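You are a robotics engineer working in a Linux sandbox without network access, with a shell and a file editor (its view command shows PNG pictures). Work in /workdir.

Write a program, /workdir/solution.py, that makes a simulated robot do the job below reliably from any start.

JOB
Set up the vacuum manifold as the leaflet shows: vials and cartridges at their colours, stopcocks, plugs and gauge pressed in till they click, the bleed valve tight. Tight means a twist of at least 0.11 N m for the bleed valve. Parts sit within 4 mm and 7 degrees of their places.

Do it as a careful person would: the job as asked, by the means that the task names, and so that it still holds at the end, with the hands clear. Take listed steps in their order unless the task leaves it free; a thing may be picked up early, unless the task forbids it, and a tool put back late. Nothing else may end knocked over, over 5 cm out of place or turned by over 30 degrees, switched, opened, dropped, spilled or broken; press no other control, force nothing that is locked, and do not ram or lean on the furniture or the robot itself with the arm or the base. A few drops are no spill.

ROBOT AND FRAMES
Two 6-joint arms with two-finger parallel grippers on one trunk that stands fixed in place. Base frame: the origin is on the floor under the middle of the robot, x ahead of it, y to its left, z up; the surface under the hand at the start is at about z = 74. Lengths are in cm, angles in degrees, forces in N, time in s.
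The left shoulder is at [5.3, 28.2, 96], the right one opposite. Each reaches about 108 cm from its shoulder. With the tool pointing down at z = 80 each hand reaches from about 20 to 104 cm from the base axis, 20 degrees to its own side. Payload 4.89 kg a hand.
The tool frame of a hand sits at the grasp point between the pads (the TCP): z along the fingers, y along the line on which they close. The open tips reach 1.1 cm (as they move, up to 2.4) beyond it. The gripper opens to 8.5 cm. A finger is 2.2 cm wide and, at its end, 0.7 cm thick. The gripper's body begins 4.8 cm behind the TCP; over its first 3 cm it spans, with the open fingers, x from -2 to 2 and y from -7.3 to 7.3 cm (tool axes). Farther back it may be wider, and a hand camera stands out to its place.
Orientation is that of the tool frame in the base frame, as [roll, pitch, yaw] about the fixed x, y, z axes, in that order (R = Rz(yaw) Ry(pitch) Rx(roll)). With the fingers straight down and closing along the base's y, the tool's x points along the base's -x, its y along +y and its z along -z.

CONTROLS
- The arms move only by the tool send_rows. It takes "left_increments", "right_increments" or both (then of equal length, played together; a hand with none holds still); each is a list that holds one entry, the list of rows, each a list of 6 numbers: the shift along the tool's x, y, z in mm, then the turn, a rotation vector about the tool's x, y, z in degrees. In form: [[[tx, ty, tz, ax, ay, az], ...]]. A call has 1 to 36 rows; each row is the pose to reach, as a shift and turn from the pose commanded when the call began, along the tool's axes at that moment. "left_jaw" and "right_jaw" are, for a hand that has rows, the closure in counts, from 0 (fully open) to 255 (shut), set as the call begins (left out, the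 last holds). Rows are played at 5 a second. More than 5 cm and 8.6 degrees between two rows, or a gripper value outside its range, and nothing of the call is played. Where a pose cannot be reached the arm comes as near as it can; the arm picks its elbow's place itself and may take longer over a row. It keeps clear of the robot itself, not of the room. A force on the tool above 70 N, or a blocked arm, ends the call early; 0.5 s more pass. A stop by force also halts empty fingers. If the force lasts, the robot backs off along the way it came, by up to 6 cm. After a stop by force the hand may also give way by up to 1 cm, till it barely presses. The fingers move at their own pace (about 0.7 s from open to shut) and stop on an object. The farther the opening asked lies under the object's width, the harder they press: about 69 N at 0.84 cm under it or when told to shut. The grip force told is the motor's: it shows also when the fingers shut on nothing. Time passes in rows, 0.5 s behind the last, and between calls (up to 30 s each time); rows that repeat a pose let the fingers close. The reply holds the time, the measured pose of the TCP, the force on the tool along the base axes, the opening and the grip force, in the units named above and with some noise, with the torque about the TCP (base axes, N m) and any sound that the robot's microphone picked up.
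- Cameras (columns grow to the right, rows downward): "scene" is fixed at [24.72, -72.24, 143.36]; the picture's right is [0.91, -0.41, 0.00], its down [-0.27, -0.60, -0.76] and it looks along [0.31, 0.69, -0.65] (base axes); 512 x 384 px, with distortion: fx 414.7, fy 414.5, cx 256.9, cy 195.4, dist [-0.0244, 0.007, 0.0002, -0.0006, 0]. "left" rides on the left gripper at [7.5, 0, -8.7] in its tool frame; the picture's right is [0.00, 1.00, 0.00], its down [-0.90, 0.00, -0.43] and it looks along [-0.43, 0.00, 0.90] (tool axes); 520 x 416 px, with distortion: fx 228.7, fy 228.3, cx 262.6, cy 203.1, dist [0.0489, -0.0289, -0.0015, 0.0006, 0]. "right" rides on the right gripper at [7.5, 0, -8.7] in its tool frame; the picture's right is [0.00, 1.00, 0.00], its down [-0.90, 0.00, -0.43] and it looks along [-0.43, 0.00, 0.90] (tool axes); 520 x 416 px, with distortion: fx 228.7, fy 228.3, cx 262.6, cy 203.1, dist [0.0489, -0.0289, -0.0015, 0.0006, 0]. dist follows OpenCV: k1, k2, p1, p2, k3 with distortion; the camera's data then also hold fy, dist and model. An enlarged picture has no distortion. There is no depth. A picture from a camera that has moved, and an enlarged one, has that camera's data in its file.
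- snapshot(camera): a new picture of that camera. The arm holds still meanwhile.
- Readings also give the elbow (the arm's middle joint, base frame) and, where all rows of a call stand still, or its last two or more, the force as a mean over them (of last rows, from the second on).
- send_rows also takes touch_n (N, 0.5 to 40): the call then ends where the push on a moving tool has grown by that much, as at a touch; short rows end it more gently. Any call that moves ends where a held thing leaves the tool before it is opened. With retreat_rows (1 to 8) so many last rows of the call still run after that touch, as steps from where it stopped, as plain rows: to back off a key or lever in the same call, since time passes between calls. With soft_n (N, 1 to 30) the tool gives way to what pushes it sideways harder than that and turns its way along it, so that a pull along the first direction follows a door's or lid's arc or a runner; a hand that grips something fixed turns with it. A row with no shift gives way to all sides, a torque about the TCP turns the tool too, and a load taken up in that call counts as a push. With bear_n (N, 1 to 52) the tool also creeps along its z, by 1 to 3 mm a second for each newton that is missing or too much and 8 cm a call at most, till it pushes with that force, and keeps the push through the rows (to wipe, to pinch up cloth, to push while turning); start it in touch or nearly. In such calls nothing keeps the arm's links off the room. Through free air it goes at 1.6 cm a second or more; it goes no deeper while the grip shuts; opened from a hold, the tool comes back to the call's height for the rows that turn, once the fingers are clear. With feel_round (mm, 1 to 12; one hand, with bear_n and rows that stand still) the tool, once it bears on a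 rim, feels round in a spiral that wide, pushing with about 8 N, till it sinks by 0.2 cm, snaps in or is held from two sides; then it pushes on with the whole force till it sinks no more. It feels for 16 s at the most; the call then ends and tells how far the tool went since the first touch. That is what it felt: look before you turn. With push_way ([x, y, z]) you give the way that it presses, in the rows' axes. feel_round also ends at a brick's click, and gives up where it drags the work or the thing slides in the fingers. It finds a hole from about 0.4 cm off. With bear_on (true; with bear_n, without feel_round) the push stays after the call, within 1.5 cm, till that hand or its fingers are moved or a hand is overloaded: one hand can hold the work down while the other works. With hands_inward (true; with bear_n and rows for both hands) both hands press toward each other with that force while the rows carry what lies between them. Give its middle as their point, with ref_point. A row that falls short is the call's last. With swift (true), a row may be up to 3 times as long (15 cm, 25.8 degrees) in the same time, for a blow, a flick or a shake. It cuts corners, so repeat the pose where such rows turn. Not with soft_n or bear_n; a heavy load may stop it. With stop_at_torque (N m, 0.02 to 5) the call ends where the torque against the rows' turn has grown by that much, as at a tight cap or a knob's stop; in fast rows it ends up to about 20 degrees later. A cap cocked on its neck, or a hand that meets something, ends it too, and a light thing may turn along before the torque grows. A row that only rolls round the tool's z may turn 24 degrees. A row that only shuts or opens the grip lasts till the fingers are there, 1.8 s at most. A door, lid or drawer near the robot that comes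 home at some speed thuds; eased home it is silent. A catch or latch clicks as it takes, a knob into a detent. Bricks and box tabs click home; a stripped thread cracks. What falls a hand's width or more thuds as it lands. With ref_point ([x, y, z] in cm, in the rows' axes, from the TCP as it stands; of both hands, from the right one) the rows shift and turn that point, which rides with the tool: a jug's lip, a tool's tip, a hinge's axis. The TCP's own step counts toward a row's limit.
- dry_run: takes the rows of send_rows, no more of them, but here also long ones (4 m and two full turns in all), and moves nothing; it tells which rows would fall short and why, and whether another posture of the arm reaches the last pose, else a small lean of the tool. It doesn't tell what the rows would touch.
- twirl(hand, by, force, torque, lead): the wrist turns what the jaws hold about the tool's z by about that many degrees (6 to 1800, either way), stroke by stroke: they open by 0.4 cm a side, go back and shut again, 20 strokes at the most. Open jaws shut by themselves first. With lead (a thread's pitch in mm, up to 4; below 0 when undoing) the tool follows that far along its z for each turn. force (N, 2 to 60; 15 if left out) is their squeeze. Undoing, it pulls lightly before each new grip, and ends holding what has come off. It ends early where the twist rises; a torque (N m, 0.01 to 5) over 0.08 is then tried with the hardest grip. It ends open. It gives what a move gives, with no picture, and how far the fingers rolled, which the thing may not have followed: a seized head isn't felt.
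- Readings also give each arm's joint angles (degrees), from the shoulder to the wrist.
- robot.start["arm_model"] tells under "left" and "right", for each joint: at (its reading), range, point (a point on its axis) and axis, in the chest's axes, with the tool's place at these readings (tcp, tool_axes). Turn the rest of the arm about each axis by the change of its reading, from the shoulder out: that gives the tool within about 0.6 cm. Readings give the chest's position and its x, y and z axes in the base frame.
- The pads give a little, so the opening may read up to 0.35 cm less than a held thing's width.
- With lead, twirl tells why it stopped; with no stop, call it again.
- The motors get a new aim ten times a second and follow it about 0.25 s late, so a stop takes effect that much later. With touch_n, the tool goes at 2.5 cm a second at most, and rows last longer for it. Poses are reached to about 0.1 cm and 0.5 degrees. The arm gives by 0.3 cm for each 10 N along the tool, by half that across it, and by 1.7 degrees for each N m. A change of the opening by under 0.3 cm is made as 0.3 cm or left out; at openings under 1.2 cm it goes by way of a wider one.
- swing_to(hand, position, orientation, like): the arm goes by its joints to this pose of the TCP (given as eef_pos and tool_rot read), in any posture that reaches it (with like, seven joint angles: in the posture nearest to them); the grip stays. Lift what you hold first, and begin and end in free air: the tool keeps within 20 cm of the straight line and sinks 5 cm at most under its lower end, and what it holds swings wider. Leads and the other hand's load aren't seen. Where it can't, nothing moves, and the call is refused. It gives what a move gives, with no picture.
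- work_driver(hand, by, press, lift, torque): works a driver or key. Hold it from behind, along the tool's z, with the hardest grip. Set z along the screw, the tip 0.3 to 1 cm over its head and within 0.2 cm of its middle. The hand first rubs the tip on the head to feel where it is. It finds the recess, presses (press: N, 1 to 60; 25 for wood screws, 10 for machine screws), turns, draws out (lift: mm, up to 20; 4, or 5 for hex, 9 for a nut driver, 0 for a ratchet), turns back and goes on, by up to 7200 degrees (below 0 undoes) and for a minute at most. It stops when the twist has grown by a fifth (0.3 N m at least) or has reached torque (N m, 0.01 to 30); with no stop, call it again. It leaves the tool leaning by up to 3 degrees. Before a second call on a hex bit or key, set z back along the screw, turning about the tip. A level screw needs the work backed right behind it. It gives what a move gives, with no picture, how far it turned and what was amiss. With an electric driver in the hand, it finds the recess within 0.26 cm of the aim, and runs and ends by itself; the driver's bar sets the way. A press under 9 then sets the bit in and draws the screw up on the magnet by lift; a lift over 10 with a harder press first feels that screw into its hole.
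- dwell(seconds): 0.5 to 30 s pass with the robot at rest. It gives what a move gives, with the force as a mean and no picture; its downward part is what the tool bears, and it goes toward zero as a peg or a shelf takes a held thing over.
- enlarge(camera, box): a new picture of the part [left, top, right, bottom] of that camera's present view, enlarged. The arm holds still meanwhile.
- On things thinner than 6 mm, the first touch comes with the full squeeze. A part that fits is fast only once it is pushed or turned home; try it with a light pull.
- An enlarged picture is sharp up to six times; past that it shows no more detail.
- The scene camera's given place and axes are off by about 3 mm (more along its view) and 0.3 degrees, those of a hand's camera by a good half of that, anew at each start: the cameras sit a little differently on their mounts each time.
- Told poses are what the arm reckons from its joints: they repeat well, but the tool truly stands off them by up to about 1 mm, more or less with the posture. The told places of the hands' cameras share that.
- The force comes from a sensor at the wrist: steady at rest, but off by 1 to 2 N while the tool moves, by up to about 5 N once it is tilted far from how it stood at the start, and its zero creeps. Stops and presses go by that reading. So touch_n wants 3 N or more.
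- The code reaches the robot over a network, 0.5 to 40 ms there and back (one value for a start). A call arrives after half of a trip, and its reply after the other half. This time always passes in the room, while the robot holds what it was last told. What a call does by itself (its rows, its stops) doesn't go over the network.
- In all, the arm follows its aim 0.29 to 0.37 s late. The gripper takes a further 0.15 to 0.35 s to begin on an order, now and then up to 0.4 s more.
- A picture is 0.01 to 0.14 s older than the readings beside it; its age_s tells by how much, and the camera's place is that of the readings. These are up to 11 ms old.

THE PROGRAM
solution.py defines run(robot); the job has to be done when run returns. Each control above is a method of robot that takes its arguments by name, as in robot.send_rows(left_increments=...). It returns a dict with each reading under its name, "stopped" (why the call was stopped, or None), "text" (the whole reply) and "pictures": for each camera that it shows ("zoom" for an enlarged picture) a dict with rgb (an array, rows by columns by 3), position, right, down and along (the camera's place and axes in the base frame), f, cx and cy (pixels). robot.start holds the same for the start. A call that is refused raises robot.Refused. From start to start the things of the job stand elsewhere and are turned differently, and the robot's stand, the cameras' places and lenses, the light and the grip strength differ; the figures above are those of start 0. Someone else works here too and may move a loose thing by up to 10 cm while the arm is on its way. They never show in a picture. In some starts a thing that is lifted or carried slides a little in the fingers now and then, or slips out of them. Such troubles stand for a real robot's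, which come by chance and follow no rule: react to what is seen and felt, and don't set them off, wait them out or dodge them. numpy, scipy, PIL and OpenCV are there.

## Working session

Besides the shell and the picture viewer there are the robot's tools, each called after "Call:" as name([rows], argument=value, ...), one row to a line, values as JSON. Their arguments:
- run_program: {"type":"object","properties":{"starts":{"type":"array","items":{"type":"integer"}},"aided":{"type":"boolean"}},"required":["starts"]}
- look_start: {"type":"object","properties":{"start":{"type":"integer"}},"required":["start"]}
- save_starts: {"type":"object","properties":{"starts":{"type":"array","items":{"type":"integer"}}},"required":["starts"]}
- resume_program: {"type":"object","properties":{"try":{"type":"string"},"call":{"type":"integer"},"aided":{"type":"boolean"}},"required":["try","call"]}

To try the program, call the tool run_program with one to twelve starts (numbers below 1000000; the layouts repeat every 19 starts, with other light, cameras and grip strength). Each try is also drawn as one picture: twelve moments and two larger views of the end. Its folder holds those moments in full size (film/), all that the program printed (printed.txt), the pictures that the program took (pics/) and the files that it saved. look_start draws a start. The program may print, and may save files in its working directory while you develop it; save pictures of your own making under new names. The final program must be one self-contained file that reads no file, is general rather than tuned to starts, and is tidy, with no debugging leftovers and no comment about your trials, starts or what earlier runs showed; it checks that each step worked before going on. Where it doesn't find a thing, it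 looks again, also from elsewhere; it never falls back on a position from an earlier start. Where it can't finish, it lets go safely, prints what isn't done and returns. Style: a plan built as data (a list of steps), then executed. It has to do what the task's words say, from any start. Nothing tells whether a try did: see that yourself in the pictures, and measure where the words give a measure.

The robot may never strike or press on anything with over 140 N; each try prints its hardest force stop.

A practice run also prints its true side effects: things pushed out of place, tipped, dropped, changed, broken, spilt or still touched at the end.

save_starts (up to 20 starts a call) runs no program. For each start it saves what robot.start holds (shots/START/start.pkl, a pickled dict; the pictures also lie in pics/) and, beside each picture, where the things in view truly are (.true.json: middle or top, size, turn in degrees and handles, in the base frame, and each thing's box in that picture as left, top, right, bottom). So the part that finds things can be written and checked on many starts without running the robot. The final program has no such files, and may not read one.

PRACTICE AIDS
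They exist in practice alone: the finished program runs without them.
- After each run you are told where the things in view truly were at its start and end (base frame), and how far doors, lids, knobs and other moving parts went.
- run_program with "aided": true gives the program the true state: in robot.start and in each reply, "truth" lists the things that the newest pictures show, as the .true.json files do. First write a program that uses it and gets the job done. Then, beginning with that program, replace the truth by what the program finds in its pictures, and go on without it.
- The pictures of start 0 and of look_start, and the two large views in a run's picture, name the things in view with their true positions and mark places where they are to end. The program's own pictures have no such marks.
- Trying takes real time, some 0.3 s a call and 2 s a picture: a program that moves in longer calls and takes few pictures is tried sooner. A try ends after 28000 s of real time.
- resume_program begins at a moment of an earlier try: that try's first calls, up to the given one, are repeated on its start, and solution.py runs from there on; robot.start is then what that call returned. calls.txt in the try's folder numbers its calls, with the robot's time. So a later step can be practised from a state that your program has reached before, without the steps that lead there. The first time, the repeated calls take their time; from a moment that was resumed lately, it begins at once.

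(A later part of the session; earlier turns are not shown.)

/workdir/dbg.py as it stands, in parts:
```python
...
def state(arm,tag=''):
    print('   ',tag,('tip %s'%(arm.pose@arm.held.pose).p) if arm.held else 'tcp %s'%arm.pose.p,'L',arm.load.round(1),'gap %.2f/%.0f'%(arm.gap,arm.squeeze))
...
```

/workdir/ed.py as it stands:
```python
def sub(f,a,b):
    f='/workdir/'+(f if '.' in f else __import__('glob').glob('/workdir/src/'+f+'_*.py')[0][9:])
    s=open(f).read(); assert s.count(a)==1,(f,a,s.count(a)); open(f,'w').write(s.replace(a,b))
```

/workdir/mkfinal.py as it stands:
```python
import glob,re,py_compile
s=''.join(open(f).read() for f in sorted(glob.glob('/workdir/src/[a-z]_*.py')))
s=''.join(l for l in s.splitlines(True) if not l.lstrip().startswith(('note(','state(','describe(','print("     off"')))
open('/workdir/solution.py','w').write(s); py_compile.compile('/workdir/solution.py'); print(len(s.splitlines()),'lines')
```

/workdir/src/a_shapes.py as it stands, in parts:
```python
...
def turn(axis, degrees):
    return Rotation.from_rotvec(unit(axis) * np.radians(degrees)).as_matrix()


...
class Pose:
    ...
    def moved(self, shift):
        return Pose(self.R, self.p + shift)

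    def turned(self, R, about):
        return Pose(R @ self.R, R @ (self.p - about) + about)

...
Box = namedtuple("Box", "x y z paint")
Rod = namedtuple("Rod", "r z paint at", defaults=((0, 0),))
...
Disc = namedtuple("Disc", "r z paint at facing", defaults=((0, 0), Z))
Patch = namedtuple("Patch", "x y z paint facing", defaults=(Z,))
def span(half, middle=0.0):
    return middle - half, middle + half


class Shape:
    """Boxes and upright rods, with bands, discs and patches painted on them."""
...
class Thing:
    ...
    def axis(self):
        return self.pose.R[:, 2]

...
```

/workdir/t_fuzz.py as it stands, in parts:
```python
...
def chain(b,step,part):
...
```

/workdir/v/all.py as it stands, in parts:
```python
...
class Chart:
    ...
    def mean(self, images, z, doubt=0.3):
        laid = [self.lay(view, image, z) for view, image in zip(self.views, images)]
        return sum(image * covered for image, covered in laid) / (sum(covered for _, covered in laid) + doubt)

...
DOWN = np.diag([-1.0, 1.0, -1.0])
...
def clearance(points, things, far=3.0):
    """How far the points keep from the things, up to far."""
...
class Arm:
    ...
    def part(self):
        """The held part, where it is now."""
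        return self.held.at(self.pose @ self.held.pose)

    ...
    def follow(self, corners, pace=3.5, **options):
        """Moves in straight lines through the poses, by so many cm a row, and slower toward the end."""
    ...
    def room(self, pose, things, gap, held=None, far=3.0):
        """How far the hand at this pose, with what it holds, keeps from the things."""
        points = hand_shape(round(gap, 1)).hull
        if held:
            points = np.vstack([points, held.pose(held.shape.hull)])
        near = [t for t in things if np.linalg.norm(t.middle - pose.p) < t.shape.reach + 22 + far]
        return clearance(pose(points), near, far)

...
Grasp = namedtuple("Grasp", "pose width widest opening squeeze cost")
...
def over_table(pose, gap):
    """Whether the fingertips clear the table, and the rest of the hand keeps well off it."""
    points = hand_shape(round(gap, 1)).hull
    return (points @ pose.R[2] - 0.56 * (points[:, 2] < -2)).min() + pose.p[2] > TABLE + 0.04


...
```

```bash
cd /workdir && for n in 122 257 308 669 1414 1481 1485 1509 1962; do sed -n ${n}p solution.py; done; grep -n "torque" src/*.py dbg.py | cut -c1-150
```

```text
        cores += [np.linspace(np.mean(b[:3], 1) - Y * np.ptp(b.y) * 0.45, np.mean(b[:3], 1) + Y * np.ptp(b.y) * 0.45, 9) for b in boxes]
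    pieces = [Box(span(plate_x), (plate_y0, plate_y1), (0, plate_z), None), Patch(span(plate_x), (plate_y0, plate_y1), plate_z, "light"),
    return Shape([Rod(stem_r, (0, stem), "dark"), Rod(r, (stem, 3.03), "dark"), Rod(0.56, (3.03, top), None), Disc(0.56, top, "any")], 0.2)
    return {"stopcock": "orange", "valve": "red", "plug": "dark", "gauge": "detail", "lid": "blue", "carrier": "blue"}.get(name, name.split()[0])
                yield from (Grasp(pose, width, widest, widest + spare, hold.squeeze, cost + 0.25 * (spare < 1)) for spare in (1.3, 0.7))
    ways = [[]] + [[part.axis * 3.5]] * int(0.7 < part.axis[2] < 0.999) + [[0.15 * Z + shift * length] for length in (1.2, 2.5, 4) for shift in (along, across, -across, -along)]
        if all(clearance(hull + s, things, 0.2) > snug and arm.room(pose.moved(s), things, grasp.width, far=0.2) > 0.08 for s in shifts):
    ends = sorted((end for end in ends if over_table(end[1], grasp.width)), key=lambda end: end[0].cost - 0.01 * np.vdot(DOWN, end[1].R))
    arm.follow([start.turned(turn(Z, way * share), part.pose.p) for share in np.linspace(0, 1, int(abs(way) / 4) + 3)], stop_at_torque=0.4)
src/d_arm.py:143:        self.force, self.torque = reading("ft_force"), reading("wrist_torque")
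src/h_skills.py:270:    arm.follow([start.turned(turn(Z, way * share), part.pose.p) for share in np.linspace(0, 1, int(abs(way) / 4) + 3)], stop_at_to
src/h_skills.py:272:    state(arm, "turn %.1f %s" % (way, arm.torque))
src/h_skills.py:276:def twist(arm, torque):
src/h_skills.py:277:    """Turns what is between the fingers a little farther, with the hardest grip; tells whether it bears this torque."""
src/h_skills.py:281:    reply = arm.send([arm.pose @ Pose(turn(Z, roll)) for roll in range(1, 31)], stop_at_torque=torque)
src/h_skills.py:282:    state(arm, "twist %s" % arm.torque)
src/h_skills.py:289:        reply = arm.read(arm.robot.twirl(hand=arm.side, by=1800, force=25, torque=1.5 * TIGHT, lead=0.8))
dbg.py:27:_STD=tuple(f'{s}_{k}' for s in('left','right') for k in('eef_pos','tool_rot','ft_force','wrist_torque','finger_gap','grasp_force','joint ang
```

```bash
cd /workdir && grep -h -B1 "twist \[" runs/029_start*/log.txt | cut -c1-230 | head -24; grep -h -B1 "  twirl tcp" runs/029_start130/log.txt | cut -c1-400
```

```text
   t314 r [ 52.5  -19.2   82.83] F [-0.2  0.2 -0.3] gap 2.59/53N | stopped in row 3 (right hand): the torque grew by the amount asked; the commanded pose is now the measured one
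    twist [ 0.02 -0.02 -0.19] tcp [ 52.5  -19.2   82.83] L [-0.6  0.5 -0.3] gap 2.59/53
--
   t333 r [62.52 -9.22 82.96] F [-0.8  0.   0.1] gap 2.60/63N | stopped in row 3 (right hand): the torque grew by the amount asked; the commanded pose is now the measured one
    twist [ 0.   -0.09 -0.17] tcp [62.52 -9.22 82.96] L [-0.6  0.4  0.6] gap 2.60/63
--
   t326 r [ 57.52 -24.16  82.77] F [-0.1  0.9  0. ] gap 2.60/63N | stopped in row 3 (right hand): the torque grew by the amount asked; the commanded pose is now the measured one
    twist [-0.08  0.01 -0.22] tcp [ 57.52 -24.16  82.77] L [-0.3  0.5 -0.8] gap 2.60/63
--
   t325 r [ 57.47 -14.21  82.89] F [-0.2  0.   0.4] gap 2.61/50N | stopped in row 3 (right hand): the torque grew by the amount asked; the commanded pose is now the measured one
    twist [ 0.03 -0.04 -0.18] tcp [ 57.47 -14.21  82.89] L [-0.1 -0.3 -0.1] gap 2.61/50
--
   t312 r [ 67.45 -19.13  82.66] F [-0.2  0.4 -0.1] gap 2.58/58N | stopped in row 2 (right hand): the torque grew by the amount asked; the commanded pose is now the measured one
    twist [-0.06 -0.03 -0.21] tcp [ 67.45 -19.13  82.66] L [-0.6 -0.4 -0.7] gap 2.58/58
--
   t317 r [67.54 -9.22 82.77] F [ 0.   0.2 -0.2] gap 2.60/80N | stopped in row 3 (right hand): the torque grew by the amount asked; the commanded pose is now the measured one
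    twist [ 0.02  0.02 -0.11] tcp [67.54 -9.22 82.77] L [-0.8  0.1  0.2] gap 2.60/80
--
   t349 r [57.51 -9.22 82.47] F [ 0.2 -0.1  0.3] gap 2.60/62N | stopped in row 3 (right hand): the torque grew by the amount asked; the commanded pose is now the measured one
    twist [ 0.03  0.03 -0.21] tcp [57.51 -9.22 82.47] L [-0.5  0.4  0.6] gap 2.60/62
--
   t319 r [ 62.57 -24.19  82.59] F [ 0.1  0.  -0.2] gap 2.57/46N | stopped in row 3 (right hand): the torque grew by the amount asked; the commanded pose is now the measured one
    twist [ 0.02  0.03 -0.19] tcp [ 62.57 -24.19  82.59] L [-0.3  0.3  1.1] gap 2.57/46
   t215 r [ 52.47 -19.19  82.9 ] F [-0.5  0.2  0. ] gap 3.79/0N | fingers rolled: 1080.0 / strokes: 7
    twirl tcp [ 52.47 -19.19  82.9 ] L [-0.9  0.5  0. ] gap 3.79/0
   t284 r [ 52.48 -19.2   82.8 ] F [0.3 0.4 0. ] gap 3.79/0N | fingers rolled: 900.0 / strokes: 6
    twirl tcp [ 52.48 -19.2   82.8 ] L [-0.1  0.7  0. ] gap 3.79/0
   t311 r [ 52.5  -19.2   82.83] F [-0.3 -0.1  0. ] gap 3.79/0N | fingers rolled: 127.0 / strokes: 3 / stopped: the twist at the wrist rose to the torque asked for
    twirl tcp [ 52.5  -19.2   82.83] L [-0.7  0.2  0. ] gap 3.79/0
```

```bash
cd /workdir && python3 - <<'E'
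from ed import sub
sub('d','''        self.force, self.torque = reading("ft_force"), reading("wrist_torque")
        self.joints = reading("joint angles")[self.chain.live]
''','''        self.force, self.joints = reading("ft_force"), reading("joint angles")[self.chain.live]
''')
sub('h','''state(arm, "turn %.1f %s" % (way, arm.torque))''','''state(arm, "turn %.1f" % way)''')
sub('h','''state(arm, "twist %s" % arm.torque)''','''state(arm, "twist %s" % reply[arm.side + "_wrist_torque"])''')
sub('h','''    arm.follow([start.turned(turn(Z, way * share), part.pose.p) for share in np.linspace(0, 1, int(abs(way) / 4) + 3)], stop_at_torque=0.4)
''','''    turns = np.linspace(0, way, int(abs(way) / 4) + 3)
    arm.follow([start.turned(turn(Z, degrees), part.pose.p) for degrees in turns], stop_at_torque=0.4)
''')
sub('a','''        cores += [np.linspace(np.mean(b[:3], 1) - Y * np.ptp(b.y) * 0.45, np.mean(b[:3], 1) + Y * np.ptp(b.y) * 0.45, 9) for b in boxes]
''','''        cores += [np.mean(b[:3], 1) + np.outer(np.linspace(-0.45, 0.45, 9), Y * np.ptp(b.y)) for b in boxes]
''')
sub('a','''    pieces = [Box(span(plate_x), (plate_y0, plate_y1), (0, plate_z), None), Patch(span(plate_x), (plate_y0, plate_y1), plate_z, "light"),
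''','''    pieces = [Box(span(plate_x), (plate_y0, plate_y1), (0, plate_z), None),
              Patch(span(plate_x), (plate_y0, plate_y1), plate_z, "light"),
''')
sub('a','''    return Shape([Rod(stem_r, (0, stem), "dark"), Rod(r, (stem, 3.03), "dark"), Rod(0.56, (3.03, top), None), Disc(0.56, top, "any")], 0.2)
''','''    return Shape([Rod(stem_r, (0, stem), "dark"), Rod(r, (stem, 3.03), "dark"),
                  Rod(0.56, (3.03, top), None), Disc(0.56, top, "any")], 0.2)
''')
sub('c','''    return {"stopcock": "orange", "valve": "red", "plug": "dark", "gauge": "detail", "lid": "blue", "carrier": "blue"}.get(name, name.split()[0])
''','''    paints = {"stopcock": "orange", "valve": "red", "plug": "dark", "gauge": "detail", "lid": "blue", "carrier": "blue"}
    return paints.get(name, name.split()[0])
''')
sub('f','''                yield from (Grasp(pose, width, widest, widest + spare, hold.squeeze, cost + 0.25 * (spare < 1)) for spare in (1.3, 0.7))
''','''                for spare in (1.3, 0.7):
                    yield Grasp(pose, width, widest, widest + spare, hold.squeeze, cost + 0.25 * (spare < 1))
''')
sub('f','''    ways = [[]] + [[part.axis * 3.5]] * int(0.7 < part.axis[2] < 0.999) + [[0.15 * Z + shift * length] for length in (1.2, 2.5, 4) for shift in (along, across, -across, -along)]
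''','''    ways = [[], [part.axis * 3.5]] if 0.7 < part.axis[2] < 0.999 else [[]]
    ways += [[0.15 * Z + shift * length] for length in (1.2, 2.5, 4) for shift in (along, across, -across, -along)]
''')
sub('f','''        if all(clearance(hull + s, things, 0.2) > snug and arm.room(pose.moved(s), things, grasp.width, far=0.2) > 0.08 for s in shifts):
''','''        if all(clearance(hull + shift, things, 0.2) > snug and arm.room(pose.moved(shift), things, grasp.width, far=0.2) > 0.08
               for shift in shifts):
''')
sub('f','''    ends = [(goal, goal.pose @ grasp.pose) for goal in goals]
    ends = sorted((end for end in ends if over_table(end[1], grasp.width)), key=lambda end: end[0].cost - 0.01 * np.vdot(DOWN, end[1].R))
''','''    ends = [(goal, pose) for goal in goals if over_table(pose := goal.pose @ grasp.pose, grasp.width)]
    ends.sort(key=lambda end: end[0].cost - 0.01 * np.vdot(DOWN, end[1].R))
''')
E
python3 mkfinal.py && python3 lint.py && OMP_NUM_THREADS=1 timeout 500 python3 t_plan.py 3 7 | cut -c1-600; grep -n "plan 153" -B6 -A2 runs/029_start131/log.txt | cut -c1-150
```

```text
2193 lines
unused arg rests bench
unused arg rests part
unused arg rests goal
unused arg back_off bench
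unused def run
[]
['            print(f"  {trouble}")', '            print(f"  {trouble}")', '        print("Not done: the manifold isn\'t found, so nothing is set up.")', '        print("Check:" if step.label in bench.placed else "Step:", step.label)', '    print("Not done: " + ", ".join(left) if left else "The manifold is set up.")']
3 145s r plug(99) REST(90) c0.8 sl130 31>40 ex1 6s | r stopcock(90) REST(90) c1.0 sl130 40>40 ex1 9s | r stopcock(90) REST(90) c1.0 sl66 24>24 ex1 5s | r stopcock(90) c1.3 sl54 36>54 ex1 2s | r stopcock(91) REST(90) c1.1 sl130 39>40 ex1 97s
7 40s r plug(89) REST(90) c1.5 sl89 0>1 ex1 4s | r stopcock(89) REST(90) c1.8 sl89 0>1 ex1 8s | r stopcock(90) c1.6 sl42 48>42 ex1 2s
198-    press 7 tip [65.37  0.99 83.54] L [-0.9  0.1 10.4] gap 1.28/64
199-    press 0 tip [65.37  0.99 83.54] L [-0.9  0.1 10.4] gap 1.28/64
200-    relax tip [65.36  0.99 83.53] L [ 0.2 -0.1  2.8] gap 1.28/64
201- [48] confirm stopcock m0.62 tip shift [ 0.05  0.02 -0.01] turn [ 0.  -0.1  0.4] err [ 0.01 -0.02  0.05] tilt 0/0 yaw 180/-180
202-     off [-0.05  0.02  0.01] tilt 0.0 yaw 0.4
203-Step: stopcock at green
204:   plan 153s
205-  > right stopcock [ 57.71 -24.83  74.59] tilt 90 -> REST [52.66  4.66 74.64] c1.1 slant 54 handtilt 36>36 ex1
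206- [49] last stopcock m0.91 tip shift [-0.   -0.07 -0.01] turn [ 0.1 -0.  -0.1] err [ 0.05 -0.03 -0.01] tilt 90/90 yaw -174/96
```

Call:
run_program(starts=[138,139,140,141,142], aided=false)

```text
start 138: the program ran to its end; ended at 2006 s after 930 calls; force stops 0; side effects: none; picture: runs/030_start138/film.png
truly, at the start (base frame, cm): vial carrier middle [45.7, 40.3, 78.3], turned -103.0 degrees; manifold lid middle [46.6, -6.8, 76.2], turned -101.0 degrees; red-banded vial middle [55.8, 27.8, 78.2], turned -90.0 degrees; red-banded cartridge middle [73.2, 35.6, 77.7], turned -22.0 degrees; yellow-banded vial middle [55.8, 36.6, 78.2], turned -90.0 degrees; yellow-banded cartridge middle [72.1, 14.6, 77.7], turned 14.0 degrees; green-banded vial middle [55.8, 23.4, 78.2], turned -90.0 degrees; green-banded cartridge middle [78.0, 42.9, 77.7], turned -151.0 degrees; blue-banded vial middle [55.8, 32.2, 78.2], turned -90.0 degrees; blue-banded cartridge middle [61.1, 27.5, 77.7], turned -177.0 degrees; luer stopcock middle [55.8, -17.9, 74.6], turned 59.0 degrees; luer stopcock middle [52.4, -31.9, 74.6], turned 175.0 degrees; luer stopcock middle [61.6, -34.1, 74.6], turned -9.0 degrees; luer stopcock middle [53.6, -36.3, 74.9], turned 125.0 degrees; blanking plug middle [50.5, -26.8, 74.7], turned -32.0 degrees; blanking plug middle [46.3, -34.3, 74.7], turned 160.0 degrees
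truly, at the end (base frame, cm): vial carrier middle [60.3, 2.6, 79.3], turned -90.0 degrees; manifold lid middle [60.3, 2.4, 85.4], turned -90.0 degrees; red-banded vial middle [60.4, 9.0, 79.2], turned 180.0 degrees; red-banded cartridge middle [60.4, 8.8, 90.9], turned -96.0 degrees; yellow-banded vial middle [60.3, 5.8, 79.2], turned -151.0 degrees; yellow-banded cartridge middle [60.4, 5.6, 90.9], turned 29.0 degrees; green-banded vial middle [60.2, -0.6, 79.2], turned -15.0 degrees; green-banded cartridge middle [60.4, -0.8, 90.9], turned 120.0 degrees; blue-banded vial middle [60.2, -3.8, 79.2], turned -121.0 degrees; blue-banded cartridge middle [60.3, -4.0, 90.9], turned -177.0 degrees; luer stopcock middle [60.1, -4.0, 85.9], turned -90.0 degrees; luer stopcock middle [60.0, 8.8, 85.9], turned -91.0 degrees; luer stopcock middle [60.0, 5.6, 85.9], turned -90.0 degrees; luer stopcock middle [60.1, -0.8, 85.9], turned -90.0 degrees; blanking plug middle [60.3, 12.0, 86.1], turned 108.0 degrees; vacuum gauge middle [63.1, -14.2, 79.8], turned -13.0 degrees
Step: bleed valve
Step: gauge
Step: carrier
Step: blue vial
Step: green vial
Step: yellow vial
Step: red vial
Step: lid
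Step: right plug
Step: left plug
Step: stopcock at blue
Step: stopcock at green
Step: stopcock at yellow
Step: stopcock at red
  the fingers missed the stopcock
Check: stopcock at blue
Check: stopcock at green
Check: stopcock at yellow
Check: stopcock at red
Step: blue cartridge
Step: green cartridge
Step: yellow cartridge
Step: red cartridge
Check: blue cartridge
Check: green cartridge
Check: yellow cartridge
Check: red cartridge
The manifold is set up.

start 139: the program ran to its end; ended at 1749 s after 811 calls; force stops 0; side effects: none; picture: runs/030_start139/film.png
truly, at the start (base frame, cm): vial carrier middle [44.6, 24.4, 78.3], turned -90.0 degrees; manifold lid middle [47.2, -7.8, 76.2], turned -89.0 degrees; red-banded vial middle [54.2, 18.2, 78.2], turned -86.0 degrees; red-banded cartridge middle [81.0, 10.6, 77.7], turned 135.0 degrees; yellow-banded vial middle [53.6, 27.0, 78.2], turned -86.0 degrees; yellow-banded cartridge middle [69.2, -0.1, 77.7], turned -88.0 degrees; green-banded vial middle [54.5, 13.8, 78.2], turned -86.0 degrees; green-banded cartridge middle [73.5, 28.3, 77.7], turned -91.0 degrees; blue-banded vial middle [53.9, 22.6, 78.2], turned -86.0 degrees; blue-banded cartridge middle [74.0, 18.7, 77.7], turned -97.0 degrees; luer stopcock middle [44.3, -25.7, 74.6], turned 174.0 degrees; luer stopcock middle [53.5, -38.9, 74.6], turned -29.0 degrees; luer stopcock middle [57.1, -41.1, 77.2], turned -92.0 degrees; luer stopcock middle [56.9, -45.5, 77.2], turned -92.0 degrees; blanking plug middle [51.0, -29.1, 74.7], turned 60.0 degrees; blanking plug middle [50.0, -40.2, 74.7], turned -27.0 degrees
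truly, at the end (base frame, cm): vial carrier middle [60.2, -7.6, 79.3], turned -90.0 degrees; manifold lid middle [60.3, -7.6, 85.4], turned -90.0 degrees; red-banded vial middle [60.2, -1.1, 79.2], turned -116.0 degrees; red-banded cartridge middle [60.3, -1.1, 90.9], turned 75.0 degrees; yellow-banded vial middle [60.2, -4.4, 79.2], turned -131.0 degrees; yellow-banded cartridge middle [60.3, -4.4, 90.9], turned -73.0 degrees; green-banded vial middle [60.2, -10.8, 79.2], turned -101.0 degrees; green-banded cartridge middle [60.3, -10.8, 90.9], turned -151.0 degrees; blue-banded vial middle [60.2, -13.9, 79.2], turned -56.0 degrees; blue-banded cartridge middle [60.3, -14.0, 90.9], turned -82.0 degrees; luer stopcock middle [60.0, -4.4, 85.9], turned -90.0 degrees; luer stopcock middle [60.0, -1.2, 85.9], turned -90.0 degrees; luer stopcock middle [59.9, -10.8, 85.9], turned -91.0 degrees; luer stopcock middle [59.9, -14.0, 85.8], turned -90.0 degrees; blanking plug middle [60.2, -17.2, 86.0], turned -165.0 degrees; blanking plug middle [60.3, 2.0, 86.0], turned 115.0 degrees
Step: bleed valve
Step: gauge
Step: carrier
Step: blue vial
Step: green vial
Step: yellow vial
Step: red vial
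Step: lid
Step: right plug
Step: left plug
Step: stopcock at blue
Step: stopcock at green
Step: stopcock at yellow
Step: stopcock at red
Check: stopcock at blue
Check: stopcock at green
Check: stopcock at yellow
Check: stopcock at red
Step: blue cartridge
Step: green cartridge
Step: yellow cartridge
Step: red cartridge
Check: blue cartridge
Check: green cartridge
Check: yellow cartridge
Check: red cartridge
The manifold is set up.

start 140: the program ran to its end; ended at 2001 s after 989 calls; force stops 0; side effects: none; picture: runs/030_start140/film.png
truly, at the start (base frame, cm): vial carrier middle [49.7, 25.7, 78.3], turned -90.0 degrees; manifold lid middle [52.9, -8.3, 76.2], turned -74.0 degrees; red-banded vial middle [58.8, 24.3, 78.2], turned -101.0 degrees; red-banded cartridge middle [87.6, 27.6, 77.7], turned -122.0 degrees; yellow-banded vial middle [60.5, 32.9, 78.2], turned -101.0 degrees; yellow-banded cartridge middle [78.9, 15.4, 77.7], turned -136.0 degrees; green-banded vial middle [58.0, 20.0, 78.2], turned -101.0 degrees; green-banded cartridge middle [83.6, 40.9, 77.7], turned 107.0 degrees; blue-banded vial middle [59.6, 28.6, 78.2], turned -101.0 degrees; blue-banded cartridge middle [72.7, 12.5, 77.7], turned -43.0 degrees; luer stopcock middle [65.6, -23.0, 74.6], turned -93.0 degrees; luer stopcock middle [59.2, -31.3, 75.1], turned -131.0 degrees; luer stopcock middle [54.5, -43.8, 74.6], turned -148.0 degrees; luer stopcock middle [66.8, -45.3, 74.6], turned 50.0 degrees; blanking plug middle [50.6, -24.0, 74.7], turned -60.0 degrees; blanking plug middle [56.3, -32.3, 74.7], turned -169.0 degrees
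truly, at the end (base frame, cm): vial carrier middle [65.2, -2.5, 79.3], turned -90.0 degrees; manifold lid middle [65.4, -2.4, 85.4], turned -90.0 degrees; red-banded vial middle [65.1, 3.8, 79.2], turned -56.0 degrees; red-banded cartridge middle [65.4, 3.9, 90.9], turned -166.0 degrees; yellow-banded vial middle [65.1, 0.6, 79.2], turned -145.0 degrees; yellow-banded cartridge middle [65.4, 0.7, 90.9], turned -121.0 degrees; green-banded vial middle [65.2, -5.7, 79.2], turned -11.0 degrees; green-banded cartridge middle [65.4, -5.7, 91.0], turned 32.0 degrees; blue-banded vial middle [65.1, -9.0, 79.2], turned -116.0 degrees; blue-banded cartridge middle [65.4, -8.8, 90.9], turned -43.0 degrees; luer stopcock middle [65.0, 0.8, 85.9], turned -90.0 degrees; luer stopcock middle [65.1, -5.6, 85.9], turned -89.0 degrees; luer stopcock middle [65.1, -8.8, 85.9], turned -90.0 degrees; luer stopcock middle [65.0, 3.9, 85.9], turned -90.0 degrees; blanking plug middle [65.4, -12.0, 86.0], turned -15.0 degrees; blanking plug middle [65.3, 7.2, 86.0], turned -67.0 degrees
Step: bleed valve
Step: gauge
Step: carrier
Step: blue vial
Step: green vial
Step: yellow vial
Step: red vial
Step: lid
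Step: right plug
Step: left plug
Step: stopcock at blue
  the stopcock slipped out of the fingers
Step: stopcock at green
Step: stopcock at yellow
  the stopcock is no longer where it was
  the fingers missed the stopcock
Step: stopcock at red
Check: stopcock at blue
Check: stopcock at green
Check: stopcock at yellow
Check: stopcock at red
Step: blue cartridge
Step: green cartridge
Step: yellow cartridge
Step: red cartridge
Check: blue cartridge
Check: green cartridge
Check: yellow cartridge
Check: red cartridge
The manifold is set up.

start 141: the program ran to its end; ended at 1658 s after 776 calls; force stops 0; side effects: none; picture: runs/030_start141/film.png
truly, at the start (base frame, cm): vial carrier middle [55.1, 30.6, 78.3], turned -92.0 degrees; manifold lid middle [58.1, 3.7, 76.2], turned 78.0 degrees; red-banded vial middle [66.0, 25.9, 78.2], turned -97.0 degrees; red-banded cartridge middle [89.1, 33.9, 77.7], turned -177.0 degrees; yellow-banded vial middle [67.2, 34.6, 78.2], turned -97.0 degrees; yellow-banded cartridge middle [82.0, 12.3, 77.7], turned 82.0 degrees; green-banded vial middle [65.4, 21.6, 78.2], turned -97.0 degrees; green-banded cartridge middle [77.4, 45.1, 77.7], turned -171.0 degrees; blue-banded vial middle [66.6, 30.3, 78.2], turned -97.0 degrees; blue-banded cartridge middle [76.8, 27.8, 78.5], turned -90.0 degrees; luer stopcock middle [63.1, -18.5, 74.6], turned -137.0 degrees; luer stopcock middle [63.0, -23.1, 74.6], turned 49.0 degrees; luer stopcock middle [68.1, -34.7, 77.2], turned -97.0 degrees; luer stopcock middle [65.9, -41.8, 77.2], turned 157.0 degrees; blanking plug middle [52.6, -12.3, 74.7], turned -19.0 degrees; blanking plug middle [53.9, -18.0, 74.7], turned -91.0 degrees
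truly, at the end (base frame, cm): vial carrier middle [70.3, 2.6, 79.3], turned -90.0 degrees; manifold lid middle [70.3, 2.4, 85.4], turned 90.0 degrees; red-banded vial middle [70.3, 9.0, 79.2], turned 172.0 degrees; red-banded cartridge middle [70.4, 8.8, 90.9], turned 108.0 degrees; yellow-banded vial middle [70.2, 5.8, 79.2], turned -143.0 degrees; yellow-banded cartridge middle [70.3, 5.6, 90.9], turned 97.0 degrees; green-banded vial middle [70.3, -0.6, 79.2], turned -173.0 degrees; green-banded cartridge middle [70.3, -0.8, 91.0], turned 99.0 degrees; blue-banded vial middle [70.3, -3.8, 79.2], turned -128.0 degrees; blue-banded cartridge middle [70.3, -4.0, 91.0], turned -90.0 degrees; luer stopcock middle [70.0, 5.6, 85.9], turned -91.0 degrees; luer stopcock middle [70.0, 8.8, 85.9], turned -89.0 degrees; luer stopcock middle [70.0, -4.0, 85.9], turned -91.0 degrees; luer stopcock middle [70.0, -0.8, 85.9], turned -90.0 degrees; blanking plug middle [70.3, -7.2, 86.1], turned -28.0 degrees; blanking plug middle [70.3, 12.0, 86.0], turned -60.0 degrees
Step: bleed valve
Step: gauge
Step: carrier
Step: blue vial
Step: green vial
Step: yellow vial
Step: red vial
Step: lid
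Step: right plug
Step: left plug
Step: stopcock at blue
Step: stopcock at green
Step: stopcock at yellow
  the stopcock is no longer where it was
Step: stopcock at red
Check: stopcock at blue
Check: stopcock at green
Check: stopcock at yellow
Check: stopcock at red
Step: blue cartridge
Step: green cartridge
Step: yellow cartridge
Step: red cartridge
Check: blue cartridge
Check: green cartridge
Check: yellow cartridge
Check: red cartridge
The manifold is set up.

start 142: the program ran to its end; ended at 2110 s after 1060 calls; force stops 0; side effects: none; picture: runs/030_start142/film.png
truly, at the start (base frame, cm): vial carrier middle [39.5, 28.5, 78.3], turned -93.0 degrees; manifold lid middle [43.3, -7.8, 76.2], turned 94.0 degrees; red-banded vial middle [50.5, 24.6, 78.2], turned -77.0 degrees; red-banded cartridge middle [68.7, 16.8, 77.7], turned -105.0 degrees; yellow-banded vial middle [48.6, 33.1, 78.2], turned -77.0 degrees; yellow-banded cartridge middle [64.8, 5.1, 77.7], turned 30.0 degrees; green-banded vial middle [51.5, 20.3, 78.2], turned -77.0 degrees; green-banded cartridge middle [66.9, 42.1, 77.7], turned -84.0 degrees; blue-banded vial middle [49.5, 28.8, 78.2], turned -77.0 degrees; blue-banded cartridge middle [72.1, 12.7, 77.7], turned -108.0 degrees; luer stopcock middle [47.2, -29.3, 74.6], turned -171.0 degrees; luer stopcock middle [49.1, -33.5, 75.1], turned -133.0 degrees; luer stopcock middle [51.5, -38.2, 77.2], turned -90.0 degrees; luer stopcock middle [42.7, -45.8, 74.6], turned -179.0 degrees; blanking plug middle [34.0, -29.0, 74.7], turned -123.0 degrees; blanking plug middle [36.0, -35.4, 74.7], turned -129.0 degrees
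truly, at the end (base frame, cm): vial carrier middle [55.2, -2.5, 79.3], turned -90.0 degrees; manifold lid middle [55.2, -2.4, 85.4], turned 90.0 degrees; red-banded vial middle [55.1, 4.0, 79.2], turned -168.0 degrees; red-banded cartridge middle [55.2, 4.0, 90.9], turned -149.0 degrees; yellow-banded vial middle [55.1, 0.8, 79.2], turned -123.0 degrees; yellow-banded cartridge middle [55.2, 0.8, 90.9], turned 45.0 degrees; green-banded vial middle [55.1, -5.7, 79.2], turned -16.0 degrees; green-banded cartridge middle [55.2, -5.6, 90.9], turned -159.0 degrees; blue-banded vial middle [55.1, -8.9, 79.2], turned -63.0 degrees; blue-banded cartridge middle [55.2, -8.8, 90.9], turned -93.0 degrees; luer stopcock middle [54.9, 0.8, 85.9], turned -89.0 degrees; luer stopcock middle [54.9, 4.0, 85.9], turned -89.0 degrees; luer stopcock middle [54.9, -8.8, 85.9], turned -89.0 degrees; luer stopcock middle [54.9, -5.6, 85.9], turned -89.0 degrees; blanking plug middle [55.2, -12.0, 86.0], turned -72.0 degrees; blanking plug middle [55.2, 7.2, 86.0], turned 3.0 degrees
Step: bleed valve
Step: gauge
Step: carrier
Step: blue vial
Step: green vial
Step: yellow vial
Step: red vial
Step: lid
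Step: right plug
Step: left plug
Step: stopcock at blue
Step: stopcock at green
Step: stopcock at yellow
Step: stopcock at red
  the fingers missed the stopcock
  the fingers missed the stopcock
Check: stopcock at blue
Check: stopcock at green
Check: stopcock at yellow
Check: stopcock at red
Step: blue cartridge
Step: green cartridge
Step: yellow cartridge
Step: red cartridge
Check: blue cartridge
Check: green cartridge
Check: yellow cartridge
Check: red cartridge
The manifold is set up.
```

View /workdir/runs/030_start142/film.png

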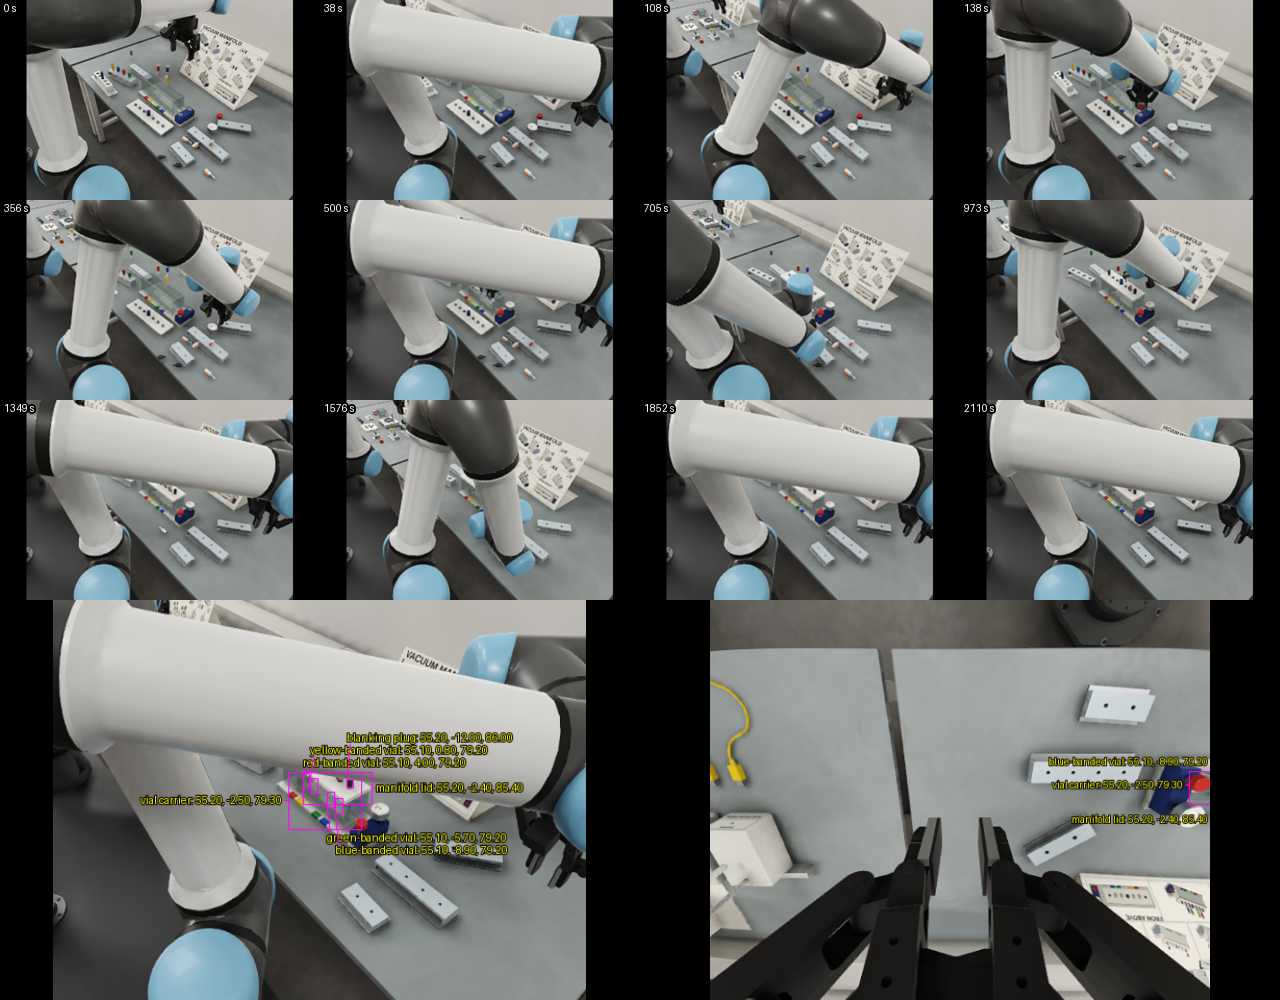

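```bash
cd /workdir && cp solution.py v/final_030.py && cp -r src src_ctx10 && ls runs/030_start142/film
```

```text
00_0s.png
01_38s.png
02_108s.png
03_138s.png
04_356s.png
05_500s.png
06_705s.png
07_973s.png
08_1349s.png
09_1576s.png
10_1852s.png
11_2110s.png
```

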